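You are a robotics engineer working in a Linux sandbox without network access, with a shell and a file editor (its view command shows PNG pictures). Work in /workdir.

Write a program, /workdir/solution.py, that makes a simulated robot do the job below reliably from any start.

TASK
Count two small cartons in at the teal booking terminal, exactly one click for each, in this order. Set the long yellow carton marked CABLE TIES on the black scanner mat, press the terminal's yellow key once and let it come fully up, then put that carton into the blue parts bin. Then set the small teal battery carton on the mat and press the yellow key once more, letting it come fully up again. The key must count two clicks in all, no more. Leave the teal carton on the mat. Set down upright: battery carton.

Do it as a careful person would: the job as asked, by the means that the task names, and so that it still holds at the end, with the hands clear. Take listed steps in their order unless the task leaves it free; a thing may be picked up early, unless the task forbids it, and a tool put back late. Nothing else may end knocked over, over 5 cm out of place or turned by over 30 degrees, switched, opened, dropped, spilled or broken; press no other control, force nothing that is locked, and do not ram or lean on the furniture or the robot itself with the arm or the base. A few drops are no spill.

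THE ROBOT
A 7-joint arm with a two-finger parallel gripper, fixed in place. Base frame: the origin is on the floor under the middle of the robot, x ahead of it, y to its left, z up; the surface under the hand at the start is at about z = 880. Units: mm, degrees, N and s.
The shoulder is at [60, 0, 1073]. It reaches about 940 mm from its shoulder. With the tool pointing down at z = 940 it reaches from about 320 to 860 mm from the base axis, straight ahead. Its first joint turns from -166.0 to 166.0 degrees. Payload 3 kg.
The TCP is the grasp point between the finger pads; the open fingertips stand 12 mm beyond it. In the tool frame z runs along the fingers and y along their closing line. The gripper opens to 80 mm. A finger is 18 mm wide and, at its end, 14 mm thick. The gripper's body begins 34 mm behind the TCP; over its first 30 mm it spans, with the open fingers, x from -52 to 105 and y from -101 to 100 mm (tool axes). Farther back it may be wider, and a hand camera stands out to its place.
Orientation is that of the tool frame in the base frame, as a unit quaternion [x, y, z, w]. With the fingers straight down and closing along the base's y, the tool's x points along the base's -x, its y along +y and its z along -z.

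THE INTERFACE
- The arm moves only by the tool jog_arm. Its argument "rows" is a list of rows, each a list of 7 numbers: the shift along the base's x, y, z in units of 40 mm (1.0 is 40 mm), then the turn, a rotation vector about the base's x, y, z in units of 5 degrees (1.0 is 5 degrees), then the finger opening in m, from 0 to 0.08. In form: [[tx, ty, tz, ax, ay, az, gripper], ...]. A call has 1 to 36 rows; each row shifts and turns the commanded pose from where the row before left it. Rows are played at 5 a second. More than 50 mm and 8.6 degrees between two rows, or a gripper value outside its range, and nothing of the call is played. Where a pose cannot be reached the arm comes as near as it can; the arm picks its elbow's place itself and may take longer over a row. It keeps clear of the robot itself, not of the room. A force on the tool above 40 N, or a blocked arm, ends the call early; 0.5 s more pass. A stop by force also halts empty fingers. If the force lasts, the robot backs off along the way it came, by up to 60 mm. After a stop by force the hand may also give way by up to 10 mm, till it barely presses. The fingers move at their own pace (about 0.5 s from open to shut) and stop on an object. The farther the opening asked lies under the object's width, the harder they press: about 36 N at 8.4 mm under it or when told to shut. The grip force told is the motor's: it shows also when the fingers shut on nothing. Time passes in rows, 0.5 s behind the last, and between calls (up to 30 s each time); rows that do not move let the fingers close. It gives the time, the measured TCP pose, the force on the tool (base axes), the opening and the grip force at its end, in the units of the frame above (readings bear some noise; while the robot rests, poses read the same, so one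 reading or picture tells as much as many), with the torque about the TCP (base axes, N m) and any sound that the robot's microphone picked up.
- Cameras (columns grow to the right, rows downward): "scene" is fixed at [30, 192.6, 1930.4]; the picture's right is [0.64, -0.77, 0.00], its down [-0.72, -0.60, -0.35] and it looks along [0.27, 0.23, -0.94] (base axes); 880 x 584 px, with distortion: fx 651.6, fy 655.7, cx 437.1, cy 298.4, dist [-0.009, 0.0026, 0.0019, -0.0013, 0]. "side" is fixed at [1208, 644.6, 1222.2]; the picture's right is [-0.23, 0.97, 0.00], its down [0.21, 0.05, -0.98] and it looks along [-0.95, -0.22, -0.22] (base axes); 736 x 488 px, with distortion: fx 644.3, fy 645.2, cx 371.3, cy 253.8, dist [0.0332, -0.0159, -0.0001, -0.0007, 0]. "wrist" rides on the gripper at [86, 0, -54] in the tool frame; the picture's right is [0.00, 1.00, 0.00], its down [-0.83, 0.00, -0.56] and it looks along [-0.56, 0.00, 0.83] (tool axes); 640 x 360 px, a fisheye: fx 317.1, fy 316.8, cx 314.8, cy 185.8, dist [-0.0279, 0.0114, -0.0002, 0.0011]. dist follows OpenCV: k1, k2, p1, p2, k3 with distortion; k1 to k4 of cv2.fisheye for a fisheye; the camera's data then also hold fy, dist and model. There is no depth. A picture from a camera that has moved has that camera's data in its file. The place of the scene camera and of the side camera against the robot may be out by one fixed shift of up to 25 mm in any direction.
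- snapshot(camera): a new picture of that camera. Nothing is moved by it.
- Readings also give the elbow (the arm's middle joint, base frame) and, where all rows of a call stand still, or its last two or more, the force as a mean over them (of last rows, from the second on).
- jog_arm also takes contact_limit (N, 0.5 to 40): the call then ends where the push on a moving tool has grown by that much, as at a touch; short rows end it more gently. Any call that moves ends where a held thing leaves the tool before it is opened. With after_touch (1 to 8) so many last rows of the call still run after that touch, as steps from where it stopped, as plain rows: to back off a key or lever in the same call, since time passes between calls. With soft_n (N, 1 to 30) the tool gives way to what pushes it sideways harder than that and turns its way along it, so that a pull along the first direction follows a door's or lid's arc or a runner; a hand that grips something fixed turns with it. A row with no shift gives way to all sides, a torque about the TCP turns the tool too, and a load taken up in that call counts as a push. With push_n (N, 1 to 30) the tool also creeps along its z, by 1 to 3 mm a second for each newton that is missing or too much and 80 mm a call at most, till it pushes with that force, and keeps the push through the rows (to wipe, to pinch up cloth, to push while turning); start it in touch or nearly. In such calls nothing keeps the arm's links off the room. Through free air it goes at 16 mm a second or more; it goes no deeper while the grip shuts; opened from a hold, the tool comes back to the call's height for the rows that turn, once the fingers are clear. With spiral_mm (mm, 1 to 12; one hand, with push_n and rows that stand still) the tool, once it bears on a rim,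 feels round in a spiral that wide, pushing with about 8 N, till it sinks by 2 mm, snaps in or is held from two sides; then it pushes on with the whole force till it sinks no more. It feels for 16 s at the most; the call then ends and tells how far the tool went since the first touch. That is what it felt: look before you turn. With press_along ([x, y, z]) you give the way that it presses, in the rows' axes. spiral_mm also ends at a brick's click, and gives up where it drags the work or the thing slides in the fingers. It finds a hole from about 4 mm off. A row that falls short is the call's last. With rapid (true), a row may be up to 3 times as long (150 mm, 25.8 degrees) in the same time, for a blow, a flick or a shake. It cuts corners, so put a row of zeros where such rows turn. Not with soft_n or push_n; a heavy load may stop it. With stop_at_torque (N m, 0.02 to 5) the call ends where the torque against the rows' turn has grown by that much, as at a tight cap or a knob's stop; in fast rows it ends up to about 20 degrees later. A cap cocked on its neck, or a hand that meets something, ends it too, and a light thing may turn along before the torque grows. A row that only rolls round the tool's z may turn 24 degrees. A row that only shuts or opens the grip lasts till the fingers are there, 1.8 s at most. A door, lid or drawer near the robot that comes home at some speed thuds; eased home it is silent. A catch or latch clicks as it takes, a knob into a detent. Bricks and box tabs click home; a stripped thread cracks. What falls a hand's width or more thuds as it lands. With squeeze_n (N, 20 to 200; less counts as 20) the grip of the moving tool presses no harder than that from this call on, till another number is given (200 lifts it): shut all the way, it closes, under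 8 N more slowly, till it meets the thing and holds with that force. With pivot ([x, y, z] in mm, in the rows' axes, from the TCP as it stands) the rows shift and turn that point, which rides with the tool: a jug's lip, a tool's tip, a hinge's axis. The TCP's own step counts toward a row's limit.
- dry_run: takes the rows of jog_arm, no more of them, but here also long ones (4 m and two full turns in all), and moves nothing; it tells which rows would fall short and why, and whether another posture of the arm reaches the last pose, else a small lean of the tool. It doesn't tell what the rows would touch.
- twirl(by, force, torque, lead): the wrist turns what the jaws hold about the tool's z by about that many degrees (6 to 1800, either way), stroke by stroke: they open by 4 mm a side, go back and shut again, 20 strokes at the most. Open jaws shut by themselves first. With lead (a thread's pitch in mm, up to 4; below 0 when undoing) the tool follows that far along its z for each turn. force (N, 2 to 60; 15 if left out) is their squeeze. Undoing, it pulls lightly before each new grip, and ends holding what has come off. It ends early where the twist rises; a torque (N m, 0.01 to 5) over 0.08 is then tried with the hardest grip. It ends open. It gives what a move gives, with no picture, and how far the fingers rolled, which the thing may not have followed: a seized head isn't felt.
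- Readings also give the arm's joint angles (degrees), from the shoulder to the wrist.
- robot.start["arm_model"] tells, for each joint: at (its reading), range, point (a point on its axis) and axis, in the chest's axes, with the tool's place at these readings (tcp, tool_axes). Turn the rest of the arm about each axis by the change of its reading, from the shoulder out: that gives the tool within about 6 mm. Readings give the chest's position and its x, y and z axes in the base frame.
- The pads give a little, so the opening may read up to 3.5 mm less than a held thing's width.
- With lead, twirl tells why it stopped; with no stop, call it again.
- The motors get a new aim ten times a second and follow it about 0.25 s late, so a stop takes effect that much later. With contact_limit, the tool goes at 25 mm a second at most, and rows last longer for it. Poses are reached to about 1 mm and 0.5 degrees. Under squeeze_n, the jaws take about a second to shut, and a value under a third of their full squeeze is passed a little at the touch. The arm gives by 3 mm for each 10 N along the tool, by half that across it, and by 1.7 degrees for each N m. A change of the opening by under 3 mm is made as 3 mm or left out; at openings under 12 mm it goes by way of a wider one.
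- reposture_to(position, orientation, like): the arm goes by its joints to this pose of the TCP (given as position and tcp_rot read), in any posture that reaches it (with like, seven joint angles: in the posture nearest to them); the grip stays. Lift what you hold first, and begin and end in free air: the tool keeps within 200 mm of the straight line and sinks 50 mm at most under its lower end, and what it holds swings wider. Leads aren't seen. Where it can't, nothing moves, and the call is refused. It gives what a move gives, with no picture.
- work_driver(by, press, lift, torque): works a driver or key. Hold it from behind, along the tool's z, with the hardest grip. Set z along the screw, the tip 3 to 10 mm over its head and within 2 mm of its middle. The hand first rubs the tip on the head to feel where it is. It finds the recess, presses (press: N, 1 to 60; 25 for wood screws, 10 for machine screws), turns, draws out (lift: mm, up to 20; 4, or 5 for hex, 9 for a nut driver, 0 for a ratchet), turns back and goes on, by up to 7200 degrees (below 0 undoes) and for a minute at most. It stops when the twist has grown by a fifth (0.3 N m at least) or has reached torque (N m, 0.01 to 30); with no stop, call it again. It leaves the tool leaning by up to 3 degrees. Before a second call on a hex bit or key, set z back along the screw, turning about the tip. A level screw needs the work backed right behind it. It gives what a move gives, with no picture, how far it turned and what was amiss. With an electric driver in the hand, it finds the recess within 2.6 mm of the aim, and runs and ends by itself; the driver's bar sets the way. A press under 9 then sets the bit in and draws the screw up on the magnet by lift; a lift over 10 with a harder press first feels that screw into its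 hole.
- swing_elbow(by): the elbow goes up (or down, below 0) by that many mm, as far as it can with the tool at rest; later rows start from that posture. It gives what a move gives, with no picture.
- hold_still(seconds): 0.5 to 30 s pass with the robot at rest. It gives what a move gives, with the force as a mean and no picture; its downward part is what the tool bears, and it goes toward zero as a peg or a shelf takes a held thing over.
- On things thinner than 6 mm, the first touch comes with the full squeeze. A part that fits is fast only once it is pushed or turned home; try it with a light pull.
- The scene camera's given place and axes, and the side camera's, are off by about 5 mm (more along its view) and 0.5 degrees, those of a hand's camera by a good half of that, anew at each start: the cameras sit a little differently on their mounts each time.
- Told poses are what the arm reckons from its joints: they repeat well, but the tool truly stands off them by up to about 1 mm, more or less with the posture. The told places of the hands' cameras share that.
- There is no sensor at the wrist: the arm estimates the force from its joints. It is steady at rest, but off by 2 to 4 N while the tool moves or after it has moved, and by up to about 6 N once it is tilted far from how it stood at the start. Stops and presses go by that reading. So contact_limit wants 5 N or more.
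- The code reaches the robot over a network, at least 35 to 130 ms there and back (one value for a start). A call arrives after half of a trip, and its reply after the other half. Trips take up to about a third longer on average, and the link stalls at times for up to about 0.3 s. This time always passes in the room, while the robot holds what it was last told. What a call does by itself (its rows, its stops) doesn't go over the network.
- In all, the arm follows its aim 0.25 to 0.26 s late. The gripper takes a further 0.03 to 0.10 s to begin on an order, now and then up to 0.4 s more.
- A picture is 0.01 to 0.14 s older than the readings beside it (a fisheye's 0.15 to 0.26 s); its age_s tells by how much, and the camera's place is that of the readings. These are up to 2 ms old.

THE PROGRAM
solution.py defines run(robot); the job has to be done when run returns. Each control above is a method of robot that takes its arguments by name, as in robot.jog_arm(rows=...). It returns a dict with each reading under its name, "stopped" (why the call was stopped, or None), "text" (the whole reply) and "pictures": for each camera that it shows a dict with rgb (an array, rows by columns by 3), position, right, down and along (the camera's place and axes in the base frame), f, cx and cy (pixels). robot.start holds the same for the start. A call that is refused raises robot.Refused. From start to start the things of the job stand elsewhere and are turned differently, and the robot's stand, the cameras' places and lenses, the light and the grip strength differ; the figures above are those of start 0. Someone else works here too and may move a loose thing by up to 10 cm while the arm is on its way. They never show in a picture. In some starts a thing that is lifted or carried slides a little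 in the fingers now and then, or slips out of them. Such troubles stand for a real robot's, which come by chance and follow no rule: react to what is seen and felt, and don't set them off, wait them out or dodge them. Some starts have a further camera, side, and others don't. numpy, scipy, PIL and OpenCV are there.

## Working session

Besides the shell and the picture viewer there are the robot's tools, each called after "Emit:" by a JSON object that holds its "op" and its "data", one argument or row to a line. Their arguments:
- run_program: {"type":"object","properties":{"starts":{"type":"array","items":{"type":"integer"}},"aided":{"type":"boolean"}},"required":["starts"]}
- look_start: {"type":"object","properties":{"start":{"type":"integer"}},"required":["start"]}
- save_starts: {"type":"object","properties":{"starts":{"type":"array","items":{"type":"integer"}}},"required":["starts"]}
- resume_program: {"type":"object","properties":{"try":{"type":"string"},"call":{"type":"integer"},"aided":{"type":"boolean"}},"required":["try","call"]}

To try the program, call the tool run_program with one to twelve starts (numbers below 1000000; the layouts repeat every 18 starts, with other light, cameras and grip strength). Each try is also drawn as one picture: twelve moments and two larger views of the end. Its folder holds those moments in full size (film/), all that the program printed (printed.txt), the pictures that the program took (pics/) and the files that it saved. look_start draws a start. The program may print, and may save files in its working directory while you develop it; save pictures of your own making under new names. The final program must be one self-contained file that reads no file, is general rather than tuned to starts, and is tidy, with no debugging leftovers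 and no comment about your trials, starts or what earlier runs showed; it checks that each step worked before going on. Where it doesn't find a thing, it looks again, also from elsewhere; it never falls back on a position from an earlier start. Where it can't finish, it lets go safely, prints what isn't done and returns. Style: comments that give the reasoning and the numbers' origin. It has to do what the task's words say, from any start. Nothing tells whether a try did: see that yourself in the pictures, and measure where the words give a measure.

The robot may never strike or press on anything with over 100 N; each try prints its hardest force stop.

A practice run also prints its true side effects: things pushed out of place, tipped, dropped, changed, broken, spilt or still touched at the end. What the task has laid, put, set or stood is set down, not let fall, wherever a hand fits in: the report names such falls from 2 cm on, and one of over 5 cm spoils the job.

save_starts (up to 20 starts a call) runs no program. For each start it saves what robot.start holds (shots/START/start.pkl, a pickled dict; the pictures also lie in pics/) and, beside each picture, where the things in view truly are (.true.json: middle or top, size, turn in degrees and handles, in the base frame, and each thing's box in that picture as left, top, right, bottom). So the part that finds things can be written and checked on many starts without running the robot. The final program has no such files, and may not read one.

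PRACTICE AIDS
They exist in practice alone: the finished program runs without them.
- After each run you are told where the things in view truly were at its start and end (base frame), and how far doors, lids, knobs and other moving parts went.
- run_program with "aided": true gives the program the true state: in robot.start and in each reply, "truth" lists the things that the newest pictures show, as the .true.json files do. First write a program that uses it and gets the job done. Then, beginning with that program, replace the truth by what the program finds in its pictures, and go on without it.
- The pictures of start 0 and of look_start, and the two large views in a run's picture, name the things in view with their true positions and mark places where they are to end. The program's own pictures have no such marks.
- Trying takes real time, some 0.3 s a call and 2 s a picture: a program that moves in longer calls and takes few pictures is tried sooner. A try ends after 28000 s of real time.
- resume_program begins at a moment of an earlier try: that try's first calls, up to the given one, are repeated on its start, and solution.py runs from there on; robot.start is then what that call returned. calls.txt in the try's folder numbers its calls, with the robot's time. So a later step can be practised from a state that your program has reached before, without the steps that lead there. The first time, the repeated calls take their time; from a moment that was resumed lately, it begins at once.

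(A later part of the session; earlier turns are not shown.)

Emit:
{"op": "run_program", "data": {
  "starts": [1000,1001,1002,1003,1004,1005,1006,1007,1008,1009,1010,1011]
}}

```text
start 1000: the program ran to its end; ended at 138 s after 102 calls; force stops 0; side effects: none; picture: runs/038_start1000/film.png
truly, at the start (base frame, mm): cable tie box middle [73.0, 466.0, 900.0], turned -58.0 degrees; scanner mat top [370.0, 628.0, 884.0], turned 0.0 degrees; booking terminal scan key middle [140.0, 710.0, 938.0], slid to -0.0 (shut 0.0, open 3.0); parts bin middle [650.0, 590.0, 920.0], turned 180.0 degrees; battery box middle [214.0, 329.0, 907.0], turned 19.0 degrees; booking terminal mode dial middle [40.0, 712.0, 947.0], turned to 0.0 degrees (shut 0.0, open 100.0); tagged direct box middle [-50.0, 428.0, 905.0], turned 0.0 degrees; booking terminal power switch middle [-50.0, 717.0, 955.0], turned to 50.0 degrees (shut 0.0, open 50.0)
truly, at the end (base frame, mm): cable tie box middle [650.0, 590.0, 933.0], turned -90.0 degrees; scanner mat top [370.0, 628.0, 884.0], turned 0.0 degrees; booking terminal scan key middle [140.0, 710.0, 938.0], slid to -0.0 (shut 0.0, open 3.0); parts bin middle [650.0, 590.0, 920.0], turned 180.0 degrees; battery box middle [371.0, 578.0, 911.0], turned 60.0 degrees; tagged direct box middle [-50.0, 428.0, 905.0], turned 0.0 degrees; booking terminal mode dial middle [40.0, 712.0, 947.0], turned to 0.0 degrees (shut 0.0, open 100.0)
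truly, parts that move: booking terminal scan key slides from 0 (shut) to 3 (open) mm: -0 at the start, -0 to 3 on the way, -0 at the end; booking terminal mode dial turns from 0 (shut) to 100 (open) degrees: 0 at the start, 0 to 0 on the way, 0 at the end; booking terminal power switch turns from 0 (shut) to 50 (open) degrees: 50 at the start, 50 to 50 on the way, 50 at the end
Counted in with one click: the CABLE TIES carton.
Counted in with one click: the battery carton.

start 1001: the program ran to its end; ended at 140 s after 109 calls; force stops 0; side effects: none; picture: runs/038_start1001/film.png
truly, at the start (base frame, mm): cable tie box middle [216.0, 772.0, 900.0], turned -2.0 degrees; scanner mat top [423.0, 607.0, 884.0], turned -45.0 degrees; booking terminal scan key middle [318.0, 827.0, 938.0], slid to -0.0 (shut 0.0, open 3.0); parts bin middle [594.0, 382.0, 920.0], turned 135.0 degrees; battery box middle [169.0, 493.0, 907.0], turned -42.0 degrees; marker pen middle [402.0, 289.0, 889.0], turned 25.0 degrees; box of fuses middle [573.0, 361.0, 898.0], turned 130.0 degrees; job card middle [578.0, 225.0, 880.0], turned -45.0 degrees; box of fuses middle [615.0, 403.0, 898.0], turned 128.0 degrees; rubber stamp middle [741.0, 458.0, 919.0], turned -45.0 degrees
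truly, at the end (base frame, mm): cable tie box middle [594.0, 380.0, 933.0], turned -135.0 degrees; scanner mat top [423.0, 607.0, 884.0], turned -45.0 degrees; booking terminal scan key middle [318.0, 827.0, 938.0], slid to -0.0 (shut 0.0, open 3.0); parts bin middle [594.0, 382.0, 920.0], turned 135.0 degrees; battery box middle [386.0, 575.0, 911.0], turned -119.0 degrees; marker pen middle [402.0, 289.0, 889.0], turned 25.0 degrees
truly, parts that move: booking terminal scan key slides from 0 (shut) to 3 (open) mm: -0 at the start, -0 to 3 on the way, -0 at the end; booking terminal mode dial turns from 0 (shut) to 100 (open) degrees: 0 at the start, 0 to 0 on the way, 0 at the end; booking terminal power switch turns from 0 (shut) to 50 (open) degrees: 50 at the start, 50 to 50 on the way, 50 at the end
Still to do: set the battery carton on the mat.
Given up: the battery carton has fallen over, and this program cannot stand it up.  Not done: set the battery carton on the mat; count the battery carton in; take the hand clear.

start 1002: the program ran to its end; ended at 136 s after 100 calls; force stops 0; side effects: none; picture: runs/038_start1002/film.png
truly, at the start (base frame, mm): cable tie box middle [122.0, 474.0, 900.0], turned -50.0 degrees; scanner mat top [420.0, 578.0, 884.0], turned 0.0 degrees; booking terminal scan key middle [190.0, 660.0, 938.0], slid to -0.0 (shut 0.0, open 3.0); parts bin middle [700.0, 540.0, 920.0], turned 180.0 degrees; battery box middle [269.0, 310.0, 907.0], turned -71.0 degrees; tagged direct box middle [0.0, 378.0, 905.0], turned 0.0 degrees
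truly, at the end (base frame, mm): cable tie box middle [701.0, 530.0, 933.0], turned -89.0 degrees; scanner mat top [420.0, 578.0, 884.0], turned 0.0 degrees; booking terminal scan key middle [190.0, 660.0, 938.0], slid to -0.0 (shut 0.0, open 3.0); parts bin middle [700.0, 540.0, 920.0], turned 180.0 degrees; battery box middle [420.0, 528.0, 911.0], turned -120.0 degrees; tagged direct box middle [0.0, 378.0, 905.0], turned 0.0 degrees; booking terminal mode dial middle [90.0, 662.0, 947.0], turned to 0.0 degrees (shut 0.0, open 100.0); booking terminal power switch middle [0.0, 667.0, 955.0], turned to 50.0 degrees (shut 0.0, open 50.0)
truly, parts that move: booking terminal scan key slides from 0 (shut) to 3 (open) mm: -0 at the start, -0 to 3 on the way, -0 at the end; booking terminal mode dial turns from 0 (shut) to 100 (open) degrees: 0 at the start, 0 to 0 on the way, 0 at the end; booking terminal power switch turns from 0 (shut) to 50 (open) degrees: 50 at the start, 50 to 50 on the way, 50 at the end
Counted in with one click: the CABLE TIES carton.
Counted in with one click: the battery carton.

start 1003: the program ran to its end; ended at 131 s after 100 calls; force stops 0; side effects: none; picture: runs/038_start1003/film.png
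truly, at the start (base frame, mm): cable tie box middle [587.0, -116.0, 900.0], turned 35.0 degrees; scanner mat top [678.0, -320.0, 884.0], turned -90.0 degrees; booking terminal scan key middle [760.0, -90.0, 938.0], slid to -0.0 (shut 0.0, open 3.0); parts bin middle [640.0, -600.0, 920.0], turned 90.0 degrees; battery box middle [402.0, -300.0, 907.0], turned 129.0 degrees; marker pen middle [438.0, -530.0, 889.0], turned -20.0 degrees
truly, at the end (base frame, mm): cable tie box middle [642.0, -599.0, 933.0], turned 1.0 degrees; scanner mat top [678.0, -320.0, 884.0], turned -90.0 degrees; booking terminal scan key middle [760.0, -90.0, 938.0], slid to -0.0 (shut 0.0, open 3.0); parts bin middle [640.0, -600.0, 920.0], turned 90.0 degrees; battery box middle [616.0, -320.0, 911.0], turned 150.0 degrees; tagged direct box middle [478.0, 100.0, 905.0], turned -90.0 degrees; booking terminal mode dial middle [762.0, 10.0, 947.0], turned to 0.0 degrees (shut 0.0, open 100.0)
truly, parts that move: booking terminal scan key slides from 0 (shut) to 3 (open) mm: -0 at the start, -0 to 3 on the way, -0 at the end; booking terminal mode dial turns from 0 (shut) to 100 (open) degrees: 0 at the start, 0 to 0 on the way, 0 at the end; booking terminal power switch turns from 0 (shut) to 50 (open) degrees: 50 at the start, 50 to 50 on the way, 50 at the end
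Counted in with one click: the CABLE TIES carton.
Counted in with one click: the battery carton.

start 1004: the program ran to its end; ended at 139 s after 100 calls; force stops 0; side effects: none; picture: runs/038_start1004/film.png
truly, at the start (base frame, mm): cable tie box middle [119.0, 504.0, 900.0], turned -76.0 degrees; scanner mat top [320.0, 678.0, 884.0], turned 0.0 degrees; booking terminal scan key middle [90.0, 760.0, 938.0], slid to -0.0 (shut 0.0, open 3.0); parts bin middle [600.0, 640.0, 920.0], turned 180.0 degrees; battery box middle [311.0, 400.0, 907.0], turned 157.0 degrees; marker pen middle [530.0, 438.0, 889.0], turned 70.0 degrees
truly, at the end (base frame, mm): cable tie box middle [604.0, 637.0, 933.0], turned -90.0 degrees; scanner mat top [320.0, 678.0, 884.0], turned 0.0 degrees; booking terminal scan key middle [90.0, 760.0, 938.0], slid to -0.0 (shut 0.0, open 3.0); parts bin middle [602.0, 640.0, 920.0], turned 180.0 degrees; battery box middle [321.0, 626.0, 911.0], turned 74.0 degrees; tagged direct box middle [-100.0, 478.0, 905.0], turned 0.0 degrees
truly, parts that move: booking terminal scan key slides from 0 (shut) to 3 (open) mm: -0 at the start, -0 to 3 on the way, -0 at the end; booking terminal mode dial turns from 0 (shut) to 100 (open) degrees: 0 at the start, 0 to 0 on the way, 0 at the end; booking terminal power switch turns from 0 (shut) to 50 (open) degrees: 50 at the start, 50 to 50 on the way, 50 at the end
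Counted in with one click: the CABLE TIES carton.
Counted in with one click: the battery carton.

start 1005: the program ran to its end; ended at 156 s after 116 calls; force stops 0; side effects: none; picture: runs/038_start1005/film.png
truly, at the start (base frame, mm): cable tie box middle [459.0, -88.0, 900.0], turned -138.0 degrees; scanner mat top [628.0, -320.0, 884.0], turned -90.0 degrees; booking terminal scan key middle [710.0, -90.0, 938.0], slid to -0.0 (shut 0.0, open 3.0); parts bin middle [590.0, -600.0, 920.0], turned 90.0 degrees; battery box middle [339.0, -153.0, 907.0], turned 58.0 degrees; tagged direct box middle [428.0, 100.0, 905.0], turned -90.0 degrees; marker pen middle [388.0, -530.0, 889.0], turned -20.0 degrees
truly, at the end (base frame, mm): cable tie box middle [584.0, -601.0, 933.0], turned 180.0 degrees; scanner mat top [628.0, -320.0, 884.0], turned -90.0 degrees; booking terminal scan key middle [710.0, -90.0, 938.0], slid to -0.0 (shut 0.0, open 3.0); parts bin middle [590.0, -600.0, 920.0], turned 90.0 degrees; battery box middle [579.0, -384.0, 911.0], turned -45.0 degrees; tagged direct box middle [428.0, 100.0, 905.0], turned -90.0 degrees; booking terminal mode dial middle [712.0, 10.0, 947.0], turned to 0.0 degrees (shut 0.0, open 100.0); booking terminal power switch middle [717.0, 100.0, 955.0], turned to 50.0 degrees (shut 0.0, open 50.0)
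truly, parts that move: booking terminal scan key slides from 0 (shut) to 3 (open) mm: -0 at the start, -0 to 3 on the way, -0 at the end; booking terminal mode dial turns from 0 (shut) to 100 (open) degrees: 0 at the start, 0 to 0 on the way, 0 at the end; booking terminal power switch turns from 0 (shut) to 50 (open) degrees: 50 at the start, 50 to 50 on the way, 50 at the end
The fingers have lost the CABLE TIES carton.
Counted in with one click: the CABLE TIES carton.
Counted in with one click: the battery carton.

start 1006: the program ran to its end; ended at 138 s after 106 calls; force stops 0; side effects: none; picture: runs/038_start1006/film.png
truly, at the start (base frame, mm): cable tie box middle [164.0, 656.0, 900.0], turned -54.0 degrees; scanner mat top [370.0, 678.0, 884.0], turned 0.0 degrees; booking terminal scan key middle [140.0, 760.0, 938.0], slid to -0.0 (shut 0.0, open 3.0); parts bin middle [650.0, 640.0, 920.0], turned 180.0 degrees; battery box middle [460.0, 504.0, 907.0], turned -12.0 degrees; marker pen middle [580.0, 438.0, 889.0], turned 70.0 degrees
truly, at the end (base frame, mm): cable tie box middle [651.0, 637.0, 933.0], turned -104.0 degrees; scanner mat top [370.0, 678.0, 884.0], turned 0.0 degrees; booking terminal scan key middle [140.0, 760.0, 938.0], slid to -0.0 (shut 0.0, open 3.0); parts bin middle [650.0, 640.0, 920.0], turned 180.0 degrees; battery box middle [369.0, 627.0, 911.0], turned 60.0 degrees; tagged direct box middle [-50.0, 478.0, 905.0], turned 0.0 degrees
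truly, parts that move: booking terminal scan key slides from 0 (shut) to 3 (open) mm: -0 at the start, -0 to 3 on the way, -0 at the end; booking terminal mode dial turns from 0 (shut) to 100 (open) degrees: 0 at the start, 0 to 0 on the way, 0 at the end; booking terminal power switch turns from 0 (shut) to 50 (open) degrees: 50 at the start, 50 to 50 on the way, 50 at the end
Hindered: the CABLE TIES carton is not where it was.
Counted in with one click: the CABLE TIES carton.
Counted in with one click: the battery carton.

start 1007: the program ran to its end; ended at 139 s after 111 calls; force stops 0; side effects: none; picture: runs/038_start1007/film.png
truly, at the start (base frame, mm): cable tie box middle [151.0, 638.0, 900.0], turned -168.0 degrees; scanner mat top [420.0, 678.0, 884.0], turned 0.0 degrees; booking terminal scan key middle [190.0, 760.0, 938.0], slid to -0.0 (shut 0.0, open 3.0); parts bin middle [700.0, 640.0, 920.0], turned 180.0 degrees; battery box middle [220.0, 531.0, 907.0], turned -118.0 degrees; tagged direct box middle [0.0, 478.0, 905.0], turned 0.0 degrees
truly, at the end (base frame, mm): cable tie box middle [704.0, 642.0, 933.0], turned -104.0 degrees; scanner mat top [420.0, 678.0, 884.0], turned 0.0 degrees; booking terminal scan key middle [190.0, 760.0, 938.0], slid to -0.0 (shut 0.0, open 3.0); parts bin middle [700.0, 640.0, 920.0], turned 180.0 degrees; battery box middle [419.0, 627.0, 911.0], turned -120.0 degrees; tagged direct box middle [0.0, 478.0, 905.0], turned 0.0 degrees
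truly, parts that move: booking terminal scan key slides from 0 (shut) to 3 (open) mm: -0 at the start, -0 to 3 on the way, -0 at the end; booking terminal mode dial turns from 0 (shut) to 100 (open) degrees: 0 at the start, 0 to 0 on the way, 0 at the end; booking terminal power switch turns from 0 (shut) to 50 (open) degrees: 50 at the start, 50 to 50 on the way, 50 at the end
Hindered: the CABLE TIES carton is not where it was.
Counted in with one click: the CABLE TIES carton.
Counted in with one click: the battery carton.

start 1008: the program ran to its end; ended at 155 s after 117 calls; force stops 0; side effects: none; picture: runs/038_start1008/film.png
truly, at the start (base frame, mm): cable tie box middle [135.0, 452.0, 900.0], turned 47.0 degrees; scanner mat top [420.0, 578.0, 884.0], turned 0.0 degrees; booking terminal scan key middle [190.0, 660.0, 938.0], slid to -0.0 (shut 0.0, open 3.0); parts bin middle [700.0, 540.0, 920.0], turned 180.0 degrees; battery box middle [372.0, 278.0, 907.0], turned -177.0 degrees; marker pen middle [630.0, 338.0, 889.0], turned 70.0 degrees
truly, at the end (base frame, mm): cable tie box middle [700.0, 536.0, 933.0], turned 90.0 degrees; scanner mat top [420.0, 578.0, 884.0], turned 0.0 degrees; booking terminal scan key middle [190.0, 660.0, 938.0], slid to -0.0 (shut 0.0, open 3.0); parts bin middle [700.0, 540.0, 920.0], turned 180.0 degrees; battery box middle [420.0, 528.0, 911.0], turned -120.0 degrees; tagged direct box middle [0.0, 378.0, 905.0], turned 0.0 degrees; booking terminal mode dial middle [90.0, 662.0, 947.0], turned to 0.0 degrees (shut 0.0, open 100.0); booking terminal power switch middle [0.0, 667.0, 955.0], turned to 50.0 degrees (shut 0.0, open 50.0)
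truly, parts that move: booking terminal scan key slides from 0 (shut) to 3 (open) mm: -0 at the start, -0 to 3 on the way, -0 at the end; booking terminal mode dial turns from 0 (shut) to 100 (open) degrees: 0 at the start, 0 to 0 on the way, 0 at the end; booking terminal power switch turns from 0 (shut) to 50 (open) degrees: 50 at the start, 50 to 50 on the way, 50 at the end
The fingers have lost the CABLE TIES carton.
Counted in with one click: the CABLE TIES carton.
Counted in with one click: the battery carton.

start 1009: the program ran to its end; ended at 130 s after 99 calls; force stops 0; side effects: none; picture: runs/038_start1009/film.png
truly, at the start (base frame, mm): cable tie box middle [89.0, 429.0, 900.0], turned -84.0 degrees; scanner mat top [320.0, 578.0, 884.0], turned 0.0 degrees; booking terminal scan key middle [90.0, 660.0, 938.0], slid to -0.0 (shut 0.0, open 3.0); parts bin middle [600.0, 540.0, 920.0], turned 180.0 degrees; battery box middle [443.0, 358.0, 907.0], turned -69.0 degrees; marker pen middle [530.0, 338.0, 889.0], turned 70.0 degrees
truly, at the end (base frame, mm): cable tie box middle [600.0, 539.0, 933.0], turned -90.0 degrees; scanner mat top [320.0, 578.0, 884.0], turned 0.0 degrees; booking terminal scan key middle [90.0, 660.0, 938.0], slid to -0.0 (shut 0.0, open 3.0); parts bin middle [600.0, 540.0, 920.0], turned 180.0 degrees; battery box middle [320.0, 527.0, 911.0], turned -120.0 degrees; tagged direct box middle [-100.0, 378.0, 905.0], turned 0.0 degrees; booking terminal mode dial middle [-10.0, 662.0, 947.0], turned to 0.0 degrees (shut 0.0, open 100.0); booking terminal power switch middle [-100.0, 667.0, 955.0], turned to 50.0 degrees (shut 0.0, open 50.0)
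truly, parts that move: booking terminal scan key slides from 0 (shut) to 3 (open) mm: -0 at the start, -0 to 3 on the way, -0 at the end; booking terminal mode dial turns from 0 (shut) to 100 (open) degrees: 0 at the start, 0 to 0 on the way, 0 at the end; booking terminal power switch turns from 0 (shut) to 50 (open) degrees: 50 at the start, 50 to 50 on the way, 50 at the end
Counted in with one click: the CABLE TIES carton.
Counted in with one click: the battery carton.

start 1010: the program ran to its end; ended at 138 s after 101 calls; force stops 0; side effects: none; picture: runs/038_start1010/film.png
truly, at the start (base frame, mm): cable tie box middle [135.0, 535.0, 900.0], turned -132.0 degrees; scanner mat top [420.0, 578.0, 884.0], turned 0.0 degrees; booking terminal scan key middle [190.0, 660.0, 938.0], slid to -0.0 (shut 0.0, open 3.0); parts bin middle [700.0, 540.0, 920.0], turned 180.0 degrees; battery box middle [532.0, 294.0, 907.0], turned -140.0 degrees; booking terminal mode dial middle [90.0, 662.0, 947.0], turned to 0.0 degrees (shut 0.0, open 100.0); booking terminal power switch middle [0.0, 667.0, 955.0], turned to 50.0 degrees (shut 0.0, open 50.0); tagged direct box middle [0.0, 378.0, 905.0], turned 0.0 degrees
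truly, at the end (base frame, mm): cable tie box middle [700.0, 532.0, 933.0], turned -90.0 degrees; scanner mat top [420.0, 578.0, 884.0], turned 0.0 degrees; booking terminal scan key middle [190.0, 660.0, 938.0], slid to -0.0 (shut 0.0, open 3.0); parts bin middle [700.0, 540.0, 920.0], turned -180.0 degrees; battery box middle [419.0, 529.0, 911.0], turned -120.0 degrees; tagged direct box middle [0.0, 378.0, 905.0], turned 0.0 degrees; booking terminal mode dial middle [90.0, 662.0, 947.0], turned to 0.0 degrees (shut 0.0, open 100.0); booking terminal power switch middle [0.0, 667.0, 955.0], turned to 50.0 degrees (shut 0.0, open 50.0)
truly, parts that move: booking terminal scan key slides from 0 (shut) to 3 (open) mm: -0 at the start, -0 to 3 on the way, -0 at the end; booking terminal mode dial turns from 0 (shut) to 100 (open) degrees: 0 at the start, 0 to 0 on the way, 0 at the end; booking terminal power switch turns from 0 (shut) to 50 (open) degrees: 50 at the start, 50 to 50 on the way, 50 at the end
Counted in with one click: the CABLE TIES carton.
Counted in with one click: the battery carton.

start 1011: the program ran to its end; ended at 137 s after 101 calls; force stops 0; side effects: none; picture: runs/038_start1011/film.png
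truly, at the start (base frame, mm): cable tie box middle [417.0, 134.0, 900.0], turned 135.0 degrees; scanner mat top [741.0, 147.0, 884.0], turned -45.0 degrees; booking terminal scan key middle [636.0, 368.0, 938.0], slid to -0.0 (shut 0.0, open 3.0); parts bin middle [912.0, -78.0, 920.0], turned 135.0 degrees; battery box middle [537.0, 0.0, 907.0], turned 135.0 degrees; marker pen middle [720.0, -171.0, 889.0], turned 25.0 degrees
truly, at the end (base frame, mm): cable tie box middle [910.0, -80.0, 933.0], turned -134.0 degrees; scanner mat top [741.0, 147.0, 884.0], turned -45.0 degrees; booking terminal scan key middle [636.0, 368.0, 938.0], slid to -0.0 (shut 0.0, open 3.0); parts bin middle [912.0, -78.0, 920.0], turned 135.0 degrees; battery box middle [705.0, 113.0, 911.0], turned -164.0 degrees; tagged direct box middle [303.0, 303.0, 905.0], turned -45.0 degrees; booking terminal mode dial middle [567.0, 440.0, 947.0], turned to 0.0 degrees (shut 0.0, open 100.0); booking terminal power switch middle [507.0, 507.0, 955.0], turned to 50.0 degrees (shut 0.0, open 50.0)
truly, parts that move: booking terminal scan key slides from 0 (shut) to 3 (open) mm: -0 at the start, -0 to 2.9 on the way, -0 at the end; booking terminal mode dial turns from 0 (shut) to 100 (open) degrees: 0 at the start, 0 to 0 on the way, 0 at the end; booking terminal power switch turns from 0 (shut) to 50 (open) degrees: 50 at the start, 50 to 50 on the way, 50 at the end
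Counted in with one click: the CABLE TIES carton.
Counted in with one click: the battery carton.
```

```bash
cd /workdir; ls; ls runs | tail -20; ls runs/038_start1001 runs/038_start1001/pics; cat runs/038_start1001/printed.txt
```

```text
dev
pics
runs
shots
solution.py
src
start0
v
036_start261
036_start263
036_start264
036_start266
036_start267
036_start276
036_start287
037_start245
038_start1000
038_start1001
038_start1002
038_start1003
038_start1004
038_start1005
038_start1006
038_start1007
038_start1008
038_start1009
038_start1010
038_start1011
runs/038_start1001:
calls.txt
film
film.png
pics
printed.txt
solution.py

runs/038_start1001/pics:
000_scene.json
000_scene.png
000_side.json
000_side.png
000_wrist.json
000_wrist.png
001_scene.json
001_scene.png
004_wrist.json
004_wrist.png
008_wrist.json
008_wrist.png
012_wrist.json
012_wrist.png
017_wrist.json
017_wrist.png
020_wrist.json
020_wrist.png
024_wrist.json
024_wrist.png
026_scene.json
026_scene.png
030_wrist.json
030_wrist.png
037_wrist.json
037_wrist.png
042_scene.json
042_scene.png
043_wrist.json
043_wrist.png
053_wrist.json
053_wrist.png
057_wrist.json
057_wrist.png
061_wrist.json
061_wrist.png
065_wrist.json
065_wrist.png
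067_scene.json
067_scene.png
070_wrist.json
070_wrist.png
077_wrist.json
077_wrist.png
082_wrist.json
082_wrist.png
086_wrist.json
086_wrist.png
089_wrist.json
089_wrist.png
092_scene.json
092_scene.png
095_wrist.json
095_wrist.png
102_wrist.json
102_wrist.png
107_wrist.json
107_wrist.png
110_wrist.json
110_wrist.png
114_wrist.json
114_wrist.png
116_scene.json
116_scene.png
119_wrist.json
119_wrist.png
126_wrist.json
126_wrist.png
Still to do: set the battery carton on the mat.
Given up: the battery carton has fallen over, and this program cannot stand it up.  Not done: set the battery carton on the mat; count the battery carton in; take the hand clear.
```

```bash
cd /workdir; cat src/d_job.py
```

```text
# ---------------------------------------------------------------------------------------------
# Where a carton can be gripped and put
# ---------------------------------------------------------------------------------------------

# A straight approach from `hover` to `pose`, and poses that have to be in reach after it.
Approach = collections.namedtuple("Approach", "hover pose opening onward", defaults=[()])


def clear_above(pose, carton):
    """The pose, raised if need be till the fingertips are 20 over the carton."""
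    return pose.moved(max(carton.corners()[:, 2].max() + 20 - lowest_tip(pose, WIDEST)[2], 0) * UP)


def grips(model, leans, shifts, depths, rolls=(0,)):
    """(cost, the tool's pose in the carton's frame).  Best is upright, over the middle and deep.
    A shift of 1 is a grip 25 from the end on the camera's side."""
    shifts = np.array(shifts) * (model.size[0] / 2 - 25)
    for lean, shift, depth, roll in itertools.product(leans, shifts, depths, rolls):
        yield (0.5 * abs(lean) + 0.5 * abs(shift) + 100 / depth + 4 * abs(roll),
               hand_pose((shift, 0, -depth), 0, lean, roll))


def grip_approaches(carton, choices):
    """(cost, approach) for each (cost, grip, onward poses), from either end of the carton.  The
    fingers open 15 a side for the cameras' errors; in a tight place 9 will do."""
    for (cost, grip, onward), end, play in itertools.product(choices, (0, 180), (15, 9)):
        pose = carton.frame @ Frame(R=turn("z", end)) @ grip
        hover = clear_above(pose, carton)
        yield (cost + 2 * (15 - play) + 0.1 * abs(twist(pose)),
               Approach(hover, pose, min(carton.model.size[1] + 2 * play, WIDEST), [hover, *onward]))


def mat_spots(mat, load):
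    """(cost, approach) for putting the load on the mat, 25 or more from its edges.  The front half
    keeps the wrist from under the scanner's head, and a camera facing the robot suits the next grip."""
    farthest = MAT_HALF - 25 - length(load.model.size[:2]) / 2
    for x, y, yaw in itertools.product((0, -30, 30, -60, 60), (-50, -62, -farthest, 0), range(0, 360, 15)):
        pose = mat.frame @ Frame((x, y, load.model.height), turn("z", yaw)) @ load.frame.inverse()
        yield (0.2 * abs(x) + 0.5 * abs(y + 50) + 0.15 * abs(twist(pose)),
               Approach(pose.moved(32 * UP), pose, min(load.model.size[1] + 20, WIDEST)))


def bin_spots(bin_, load):
    """(cost, approach) for putting the load in the bin, lengthwise: only so do the fingers fit
    beside it, and they open by just 3 a side.  Far from the robot it helps to turn it a little
    and to keep to the near end; if the hand still does not fit, it stops up to 12 short.  The
    carton keeps at least 4 from the walls, twice the error of the bin's measured place."""
    to_bin = bin_.frame.inverse()
    to_robot = to_bin(SHOULDER)
    near_end, near_side = np.sign(to_robot[1]), np.sign(to_robot[0])
    facing = np.sign(load.frame.R[0, 0])  # which end of the carton is on the camera's side
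    for askew, shift, across, short in itertools.product(
            (0, 7, 14), range(0, 46, 5), (0, 2.5), (0, 4, 8, 12)):
        yaw = 90 * near_end * facing - askew * near_end * near_side
        top = BIN_CONTENTS + short + load.model.height
        pose = Frame((0, 0, top), bin_.frame.R @ turn("z", yaw)) @ load.frame.inverse()
        pose.p[:2] = bin_.frame((-across * near_side, shift * near_end, 0))[:2]
        play = (BIN_INSIDE - np.abs((to_bin @ pose)(load.corners())[:, :2])).min()
        if play >= 4:
            # Hovering, the carton's foot is 10 over the rim.
            hover = pose.moved((bin_.frame.p[2] + 10 + load.model.height - top) * UP)
            yield (0.6 * askew + 0.15 * shift + across + 3 * short + tightness(play, 4, 10),
                   Approach(hover, pose, load.model.size[1] + 6))


def lies_within(carton, frame, half_x, half_y):
    return (np.abs(frame.inverse()(carton.corners())[:, :2]) < (half_x, half_y)).all()


# ---------------------------------------------------------------------------------------------
# The job
# ---------------------------------------------------------------------------------------------

SEEN = 0.52  # a score from which a fit is believed: a thing wholly out of view gets 0.4
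TRIES = 12  # for each step; every slip of a carton uses one up
OVER_KEY = 4.0  # where the stroke begins; the cap's height is known to 2
# The first stroke covers those 4 and 2, the key's travel of 3, and 3 that the arm gives under a
# push of 10.  The others follow only if there was no click: a stiff key makes it give 6 more.
KEY_STROKES = (OVER_KEY + 2 + 3 + 3, 3, 3)
HARDEST_PRESS = 28  # N; no control takes over 25
LABELS = {"ties": "the CABLE TIES carton", "cells": "the battery carton", "mat": "the scanner mat",
          "terminal": "the booking terminal", "bin": "the parts bin", "device": "the green box"}


class Job:
    def __init__(self, robot):
        self.arm, self.room = Arm(robot), Room()
        self.things = self.room.things
        self.scene_error = Frame()  # corrects the scene camera's told place, in the base frame
        self.mount = Frame()  # corrects the hand camera's, in the tool frame
        self.glimpsed = {}  # the loose things as the scene camera last showed them
        self.held = None  # the name of the carton that was last gripped
        self.taken_from = None  # the hand's pose at that grip
        self.first_sight = None  # the view of it and its place as gripped, in the tool frame
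        self.clicks = collections.Counter()  # how often the key has clicked for each carton
        self.station = 0.0  # the bearing of the work from the robot

    # -- Moving ---------------------------------------------------------------------------------

    def hand_opening(self):
        return self.arm.width if self.arm.load else max(self.arm.width, self.arm.opening)

    def route(self, goal, then=()):
        """The shortest clear way to the goal from which the arm also reaches `then`, or None."""
        start, opening, load = self.arm.pose, self.hand_opening(), self.arm.load
        at_ends = self.room.clearance([start, goal], opening, load)  # no way is clearer than its ends

        @functools.lru_cache(maxsize=None)
        def judge_leg(begin, end):
            poses = sweep([begin, end], stride=12) or [end]
            if max(map(overreach, poses)) > overreach(start) + 1:
                return np.inf
            gap = self.room.clearance(poses, opening, load)
            return 5 * tightness(gap, min(8, at_ends - 1.5), min(22, at_ends))

        def judge(waypoints):
            cost = max(judge_leg(*waypoints[:2]), judge_leg(*waypoints[2:]))  # many ways share these
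            return cost if cost == np.inf else max(cost, judge_leg(*waypoints[1:3]))

        for _, waypoints in itertools.islice(ranked(detours(start, goal), judge), 3):
            if self.arm.can_follow(waypoints[1:] + list(then)):
                return waypoints[1:]
        return None

    def choose(self, options, judge, purpose):
        """The best approach that the arm can get to, and the way to its hover pose."""
        for _, approach in itertools.islice(ranked(options, judge), 15):
            way = self.route(approach.hover, [approach.pose, *approach.onward])
            if way:
                return approach, way
        raise Hindered(f"no clear way {purpose}")

    def judge_approach(self, approach, load=None, least=4, ample=11):
        if overreach(approach.hover) or overreach(approach.pose):
            return np.inf
        gap = self.room.clearance([approach.pose], approach.opening, load, touching_down=True)
        if gap >= least:
            poses = sweep([approach.pose, approach.hover], stride=15) or [approach.pose]
            gap = min(gap, self.room.clearance(poses, approach.opening, load, touching_down=True))
        return tightness(gap, least, ample)

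    def turning_cost(self, pose):
        return 0.1 * abs(hand_angles(pose)[0] - hand_angles(self.arm.pose)[0])

    def stand_back(self, swing=0.0):
        """Go where the camera overlooks the bench: 380 from the shoulder, which is well short of
        the scanner, and 320 over the bench."""
        place = SHOULDER + turn("z", self.station + swing) @ (380, 0, BENCH + 320 - SHOULDER[2])
        goal = hand_pose(place, inward(place), 5)
        if "mat" in self.things:
            way = self.route(goal)
        else:
            # With the scanner's place unknown, the hand first draws straight in, as far as the
            # arm's own body lets it.  Lower down, the hand has more room under the forearm.
            here = self.arm.pose
            pull = max(length((here.p - SHOULDER)[:2]) - 380, 0) * turn("z", inward(here.p))[:, 0]
            ways = ([here.moved(share * pull + (place[2] - sink - here.p[2]) * UP), goal]
                    for share in (1, 0.5, 0) for sink in (0, 60))
            way = next(filter(self.arm.can_follow, ways), None)
        if not way:
            raise Hindered("no clear way back from the bench")
        self.arm.go(*way)
        self.arm.raise_elbow()

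    # -- Looking --------------------------------------------------------------------------------

    def scene_view(self):
        return View(self.arm.picture("scene")).moved(self.scene_error)

    def hand_view(self, at_carton=False):
        """The fingers may hide a part of anything, except of a carton that is between them."""
        pose = self.arm.pose
        view = View(self.arm.picture("wrist")).moved(pose @ self.mount @ pose.inverse())
        return view if at_carton else self.past_hand(view)

    def past_hand(self, view):
        pose, load = self.arm.pose, self.arm.load
        view = view.without([(pose @ frame, solid) for frame, solid in fingers(round(self.arm.width))])
        return view.without([(pose @ load.frame, load.model.shape)], border=8) if load else view

    def surface(self, place):
        """The height of what a carton would stand on there, the bin aside."""
        mat = self.things.get("mat")
        on_mat = mat and (np.abs(mat.frame.inverse()(place)[:2]) < MAT_HALF).all()
        return BENCH + (MAT_THICKNESS if on_mat else 0)

    def find(self, view, name, around=SHOULDER, radius=1100):
        """The thing as the view shows it within the radius, or None."""
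        lookalike = self.things.get(LOOKALIKE.get(name))
        if lookalike:
            view = view.without([(lookalike.frame, lookalike.model.shape)])
        floor = self.surface(around) if name in LOOKALIKE else BENCH
        fits = [search(view, model, floor, around, radius) for model in MODELS[name]]
        # A carton is taken to have fallen over only if that fits clearly better.
        best = max(filter(None, fits), default=None,
                   key=lambda fit: fit.score + 0.08 * (fit.model is MODELS[name][0]))
        if best and name in LOOKALIKE and (rise := self.surface(best.middle()) - floor):
            best = refine(view, Thing(best.model, best.frame.moved(rise * UP)))
        return best if best and best.score > SEEN else None

    def survey(self):
        """Find everything, and the errors of both cameras by what is fixed: mat and terminal."""
        scene = View(self.arm.picture("scene"))
        rough = {name: self.find(scene, name) for name in ("mat", "terminal")}
        places = [thing.middle() for thing in rough.values() if thing] or [self.arm.pose.p]
        self.station = bearing(np.mean(places, axis=0) - SHOULDER)
        self.mount, found, sightings = Frame(), {}, []
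        for swing in (0, 30, -30, 60, -60):
            self.stand_back(swing)
            sightings.append((self.arm.pose, self.hand_view()))
            found = {name: found.get(name) or self.find(sightings[-1][1], name) for name in rough}
            if all(found.values()):
                break
        else:
            raise GiveUp("not found: " + ", ".join(LABELS[name] for name in found if not found[name]))
        self.things.update(found)
        # The mat is square; the scanner's post stands on the side to which the panel rises.
        mat, terminal = found["mat"], found["terminal"]
        quarters = round((bearing(terminal.frame.R[:, 0]) - bearing(mat.frame.R[:, 0])) / 90)
        mat.frame = mat.frame @ Frame(R=turn("z", 90 * quarters))
        # Two more sights of the mat, from either side and from as far as shows all of it.
        for swing in (55, -55):
            self.go_to_look(mat.frame((0, -50, 0)), inward(mat.frame.p) + swing, 330)
            sightings.append((self.arm.pose, self.hand_view()))
        self.mount = calibrate(sightings, [mat, terminal])
        # The scene camera may be out by 25 and 5 more; a greater difference is a false fit.
        errors = [found[name].frame.p - rough[name].frame.p for name in rough if rough[name]]
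        errors = [error for error in errors if length(error) < 50]
        self.scene_error = Frame(np.mean(errors, axis=0) if errors else (0, 0, 0))
        views = [view.moved(pose @ self.mount @ pose.inverse()) for pose, view in sightings[-3:]]
        for name in ("bin", "ties", "cells", "device"):
            for view in [scene.moved(self.scene_error)] + views:
                known, fit = self.things.get(name), self.find(view, name)
                if fit and (not known or fit.score > known.score):
                    self.things[name] = fit
                if fit and fit.score > 0.8:
                    break
        if "bin" not in self.things:
            self.look_around("bin")
        return True

    def glance(self, *names):
        """Those of the things that the scene picture shows to have been moved.  The arm may hide
        one, so only a full sight of it elsewhere counts.  That camera can be out by 15, so the
        sight has to differ from its own last one as well as from the measured place."""
        view, moved = self.scene_view(), []
        for name in filter(self.things.get, names):
            known = self.things[name]
            fit = self.find(view, name, known.middle(), 130)
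            if fit and fit.model is known.model and fit.score > 0.75:
                earlier = (known, self.glimpsed.get(name, known))
                self.glimpsed[name] = fit
                if all(length(fit.frame.p - thing.frame.p) > 18 for thing in earlier):
                    self.things[name] = fit
                    moved.append(name)
        return moved

    def go_to_look(self, target, heading, distance):
        """Point the hand camera at the target, from about that heading and that far."""
        options = []
        for swing, lean, farther in itertools.product(
                (0, 25, -25, 60, -60), (0, 12, 24, 36), (0, 35, 70, 120)):
            pose = viewpoint(target, heading + swing, lean, distance + farther)
            options.append((0.3 * abs(swing) + 0.5 * lean + 0.2 * farther, Approach(pose, pose, 0)))

        def judge(look):
            if overreach(look.pose):
                return np.inf
< truncated lines 271-361 >
...ard.  A far carton that lies across the reach takes a rolled hand; at
        over 20 degrees the lower finger would meet the bench."""
        carton = self.things[name]
        plain = grips(carton.model, range(-30, 31, 10), (0, 0.5, -0.5, 1, -1), (16, 10, 5))
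        rolled = grips(carton.model, (0, 15, -15), (0, 1, -1), (8, 4), (10, -10, 15, -15, 20, -20))
        choices = [(200 + cost, grip, ()) for cost, grip in (*plain, *rolled)]
        if for_bin:
            choices += self.bin_grips(carton.model)
        options = [(cost + self.turning_cost(approach.pose), approach)
                   for cost, approach in grip_approaches(carton, choices)]
        return self.choose(options, self.judge_approach, f"to grip {LABELS[name]}")

    def pick(self, name, for_bin):
        arm = self.arm
        arm.set_fingers(WIDEST)
        if name not in self.things:
            self.look_around(name)
        lengthwise = [self.things[name].frame @ hand_pose((0, 0, 0), end) for end in (0, 180)]
        handier = min(lengthwise, key=lambda pose: abs(twist(pose) + 15))
        self.inspect(name, hand_angles(handier)[0])
        approach, way = self.plan_grip(name, for_bin)
        arm.opening = approach.opening
        arm.go(*way)
        carton = self.confirm(name, self.hand_view())
        # The correction is within the fingers' play, so the approach needs no new plan.
        correction = carton.frame @ self.things[name].frame.inverse()
        approach = approach._replace(hover=correction @ approach.hover, pose=correction @ approach.pose)
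        self.things[name] = carton
        try:
            if arm.feel(approach.pose):
                raise Hindered(f"the fingers touched something beside {LABELS[name]}")
            arm.set_fingers(0)
            # Rolled pads, 30 long, may hold the carton without lying flat on it.
            if not -5 < arm.width - carton.model.size[1] < 5 + 30 * abs(arm.pose.R[2, 1]):
                raise Hindered(f"the fingers closed to {arm.width:.0f} mm on {LABELS[name]}")
        except Hindered:
            arm.set_fingers(approach.opening)
            arm.go(approach.hover)
            raise
        self.take_over(name)
        arm.go(arm.pose.moved(32 * UP))

    def take_over(self, name):
        """Note how the gripped carton sits in the hand, and how it looks from there.  It still
        stands where it was measured, but the fingers have squared and centred it."""
        carton, pose = self.things.pop(name), self.arm.pose
        seen = pose.inverse() @ carton.frame
        up = seen.R[:, 2]
        along = unit(np.cross((0, np.sign(seen.R[1, 1]), 0), up))
        grip = Frame(seen.p * (1, 0, 1), np.column_stack([along, np.cross(up, along), up]))
        self.held, self.taken_from, self.arm.load = name, pose, Thing(carton.model, grip)
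        self.first_sight = self.hand_view(at_carton=True).moved(pose.inverse()), self.arm.load

    def plan_put(self, in_bin):
        load = self.arm.load
        if in_bin:
            return self.choose(bin_spots(self.things["bin"], load),
                               lambda spot: self.judge_bin_spot(spot, load), "into the bin")
        next_grips = self.bin_grips(load.model) if self.held == "ties" else None

        def judge(spot):
            """There has to be room to rise after letting go, and for the carton's next grip."""
            carton = Thing(load.model, spot.pose @ load.frame)
            cost = self.judge_approach(spot._replace(hover=clear_above(spot.hover, carton)), load)
            if next_grips and cost < np.inf:
                cost += min(cheapest(grip_approaches(carton, next_grips), self.judge_approach)[0], 100)
            return cost

        try:
            return self.choose(mat_spots(self.things["mat"], load), judge, "onto the mat")
        except Hindered:
            # Another grip may do better.  Where this one was taken, the hand is known to fit.
            way = self.route(self.taken_from.moved(32 * UP))
            if way:
                self.arm.go(*way)
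                self.set_down_here()
            raise

    def put(self, in_bin):
        arm = self.arm
        if "bin" in self.glance("ties", "cells", "bin") and in_bin:
            raise Hindered("the parts bin has been moved")
        spot, way = self.plan_put(in_bin)
        arm.go(*way)
        view = self.hand_view(at_carton=True)
        slid = self.check_load(view)
        if in_bin:
            self.check_bin(self.past_hand(view))
        if slid:
            spot, way = self.plan_put(in_bin)
            arm.go(*way)
        self.lower(spot.pose, past=3 if in_bin else 6)
        if arm.pose.p[2] - spot.pose.p[2] > 12:  # more than a slide in the fingers would explain
            arm.go(spot.hover)
            self.check_load(self.hand_view(at_carton=True))
            raise Hindered("the carton met something on its way down")
        self.let_go(spot.opening, spot.hover.p[2])

    def lower(self, pose, past):
        """Lower the load till it rests, at most `past` beyond the pose.  A stop short of it
        is tried once more, for it may have come from the wandering force reading."""
        deepest = pose.moved(-past * UP)
        if self.arm.feel(deepest, gently=past + 8) and self.arm.pose.p[2] > pose.p[2] + 2:
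            self.arm.feel(deepest, gently=past + 8)

    def let_go(self, opening, height):
        """Open, and rise straight to the height or on till the fingers are clear of the carton."""
        arm = self.arm
        carton = self.things[self.held] = Thing(arm.load.model, arm.pose @ arm.load.frame)
        arm.set_fingers(opening)
        arm.go(clear_above(arm.pose.moved((height - arm.pose.p[2]) * UP), carton))

    def set_down_here(self):
        """Set the load down on whatever is straight below it."""
        arm = self.arm
        drop = arm.pose(arm.load.corners())[:, 2].min() - BENCH
        self.lower(arm.pose.moved(-drop * UP), past=6)
        self.let_go(min(arm.width + 20, WIDEST), arm.pose.p[2])

    def after_slip(self):
        """Open and rise, clear of a carton that may stand between the fingers or under them."""
        arm = self.arm
        model = MODELS[self.held][0]
        place = np.append(arm.pose.p[:2], self.surface(arm.pose.p) + model.height)
        arm.set_fingers(model.size[1] + 6)
        rise = max(place[2] + FINGERTIP + 35 - arm.pose.p[2], 0)
        if rise:
            arm.feel(arm.pose.moved(rise * UP))
        self.things[self.held] = Thing(model, Frame(place, arm.pose.R @ DOWNWARD))

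    def on_mat(self, name):
        """Whether the carton, as last seen, is wholly on the mat, and upright if it has to be."""
        carton = self.things[name]
        return (lies_within(carton, self.things["mat"].frame, MAT_HALF - 10, MAT_HALF - 10)
                and (name == "ties" or carton.model is CELLS[0]))

    def in_bin(self):
        """Look into the bin along its length, and tell whether the long carton lies in it."""
        self.things.pop("ties", None)
        bin_ = self.things["bin"].frame
        near_end = np.sign(bin_.inverse()(SHOULDER)[1]) * bin_.R[:, 1]
        self.go_to_look(bin_.p, bearing(near_end), 240)
        view = self.hand_view()
        # It may lie on either long side, and on the contents or across the rim.
        fits = [search(view, model, floor, bin_.p, 70)
                for model in TIES[:2] for floor in (BIN_CONTENTS, bin_.p[2])]
        best = max(filter(None, fits), key=lambda fit: fit.score, default=None)
        if best and best.score > 0.4:
            self.things["ties"] = best
            return best.middle()[2] < bin_.p[2] and lies_within(best, bin_, 62, 88)
        return False

    def bring_to_mat(self, name):
        """One try at setting the carton on the mat; tell whether it is seen to stand there."""
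        if not self.arm.load:
            self.pick(name, for_bin=False)
        carried = self.arm.load.model
        self.put(in_bin=False)
        self.inspect(name)
        if carried in CELLS[1:] and self.things[name].model is carried:
            raise GiveUp(f"{LABELS[name]} has fallen over, and this program cannot stand it up")
        return self.on_mat(name)

    def bring_to_bin(self):
        """One try at setting the long carton in the bin; tell whether it is seen to lie there.
        Each try begins with an empty hand, for a held carton hides much of the bin."""
        if self.arm.load:
            self.bring_to_mat("ties")
        self.inspect("bin", distance=240)
        carton = self.things.get("ties")
        if not carton or length((carton.frame.p - self.things["bin"].frame.p)[:2]) < 100:
            if self.in_bin():  # it has slipped in
                return True
        self.pick("ties", for_bin=True)
        self.put(in_bin=True)
        return self.in_bin()

    # -- The key --------------------------------------------------------------------------------

    def plan_press(self):
        """One corner of the shut fingertips on the middle of the key's cap: laid flat, they would
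        meet the key's stop with a jolt.  The hand leans outward, and by choice away from the dial."""
        panel = self.things["terminal"].frame @ PANEL
        out, options = panel.R[:, 2], []
        for swing, lean, roll in itertools.product((0, 20, -20, 40, -40), (12, 18, 24, 30), (-12, 12)):
            tilted = hand_pose((0, 0, 0), swing - 90, lean, roll)
            pose = panel @ tilted.moved(-lowest_tip(tilted, opening=0))
            options.append((0.3 * abs(swing) + lean + 0.5 * roll,
                            Approach(pose.moved(65 * out), pose.moved(OVER_KEY * out), 0)))

        def judge(press):
            if overreach(press.pose.moved(-sum(KEY_STROKES) * out)):
                return np.inf
            return self.judge_approach(press, least=OVER_KEY - 1, ample=OVER_KEY)

        return self.choose(options, judge, "to the key")

    def measure_key(self, view):
        """Correct the terminal's place by its outline, then by the middle of the key's own cap."""
        terminal = refine(view, self.things["terminal"], slack=14)
        panel = terminal.frame @ PANEL
        grid = np.array([(x, y, 0.0) for x in range(-30, 31) for y in range(-30, 31)])
        cap = grid[sample(view.mask("key"), view.project(panel(grid))) > 0.5]
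        if terminal.score < 0.45 or not 350 < len(cap) < 1000:  # the cap is 26 x 24
            raise Hindered("the yellow key cannot be made out")
        self.things["terminal"] = Thing(TERMINAL, terminal.frame.moved(panel.R @ cap.mean(axis=0)))

    def press_key(self, name):
        """Press the key home in one even stroke (12 mm/s), and let it up in one.  The arm quivers
        as it stops and starts; half way down the key, that could make it count twice."""
        arm = self.arm
        hover, (press, _) = arm.pose, self.plan_press()
        out = self.things["terminal"].frame.R @ PANEL.R[:, 2]
        heard_before = arm.clicks_heard
        try:
            arm.go(press.pose)
            idle = arm.force @ out
            for stroke in KEY_STROKES:
                if arm.clicks_heard > heard_before or arm.force @ out - idle > HARDEST_PRESS:
                    break
                if arm.push(-stroke * out, stride=2.5)["stopped"]:
                    break
            arm.push(25 * out, stride=25)
            arm.go(hover)
        finally:  # a click counts however the move ends, or a new try would book it twice
            self.clicks[name] += arm.clicks_heard - heard_before

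    def book(self, name):
        """One try at counting the carton in; tell whether the key has clicked for it."""
        if not self.clicks[name]:
            if (self.arm.load or not self.on_mat(name)) and not self.bring_to_mat(name):
                return False
            self.arm.set_fingers(0)
            self.arm.go(*self.plan_press()[1])
            self.glance(name)  # from here the arm hides little of the mat
            if self.on_mat(name):
                self.measure_key(self.hand_view())
                self.press_key(name)
        return self.clicks[name] > 0

    # -- All in order ---------------------------------------------------------------------------

    def finish(self):
        """Take the hand clear, and see from there that the battery carton still stands right."""
        if not self.arm.load:
            self.stand_back()
            fit = self.find(self.hand_view(), "cells", self.things["cells"].middle(), 130)
            self.things["cells"] = fit or self.things["cells"]
            if fit and self.on_mat("cells"):
                return True
            self.inspect("cells")
            if self.on_mat("cells"):
                self.stand_back()
                return True
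        self.bring_to_mat("cells")
        return False

    def steps(self):
        return [("find the things", self.survey),
                ("set the CABLE TIES carton on the mat", lambda: self.bring_to_mat("ties")),
                ("count the CABLE TIES carton in", lambda: self.book("ties")),
                ("put the CABLE TIES carton into the bin", self.bring_to_bin),
                ("set the battery carton on the mat", lambda: self.bring_to_mat("cells")),
                ("count the battery carton in", lambda: self.book("cells")),
                ("take the hand clear", self.finish)]

    def persist(self, task, step):
        """Try a step till it tells that it has worked."""
        slipped = False
        for _ in range(TRIES):
            try:
                if slipped:
                    slipped = False
                    self.after_slip()
                if step():
                    return
                print(f"Still to do: {task}.")
            except Slipped:
                print(f"The fingers have lost {LABELS[self.held]}.")
                slipped = True
            except Hindered as trouble:
                print(f"Hindered: {trouble}.")
        raise GiveUp(f"{TRIES} tries have failed")

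    def withdraw(self):
        """Set down whatever is held, on the mat or else straight below, and take the hand clear."""
        for loaded, move in ((True, lambda: self.put(in_bin=False)), (True, self.set_down_here),
                             (False, self.stand_back)):
            with contextlib.suppress(Hindered, Slipped, self.arm.robot.Refused):
                if loaded == bool(self.arm.load):
                    move()


def run(robot):
    job = Job(robot)
    steps = job.steps()
    for number, (task, step) in enumerate(steps):
        try:
            job.persist(task, step)
        except (GiveUp, robot.Refused) as trouble:
            job.withdraw()
            print(f"Given up: {trouble}.  Not done: {'; '.join(task for task, _ in steps[number:])}.")
            return
    for name, clicks in job.clicks.items():
        print(f"Counted in with one click: {LABELS[name]}." if clicks == 1 else
              f"Not done as asked: the key clicked {clicks} times for {LABELS[name]}.")
```

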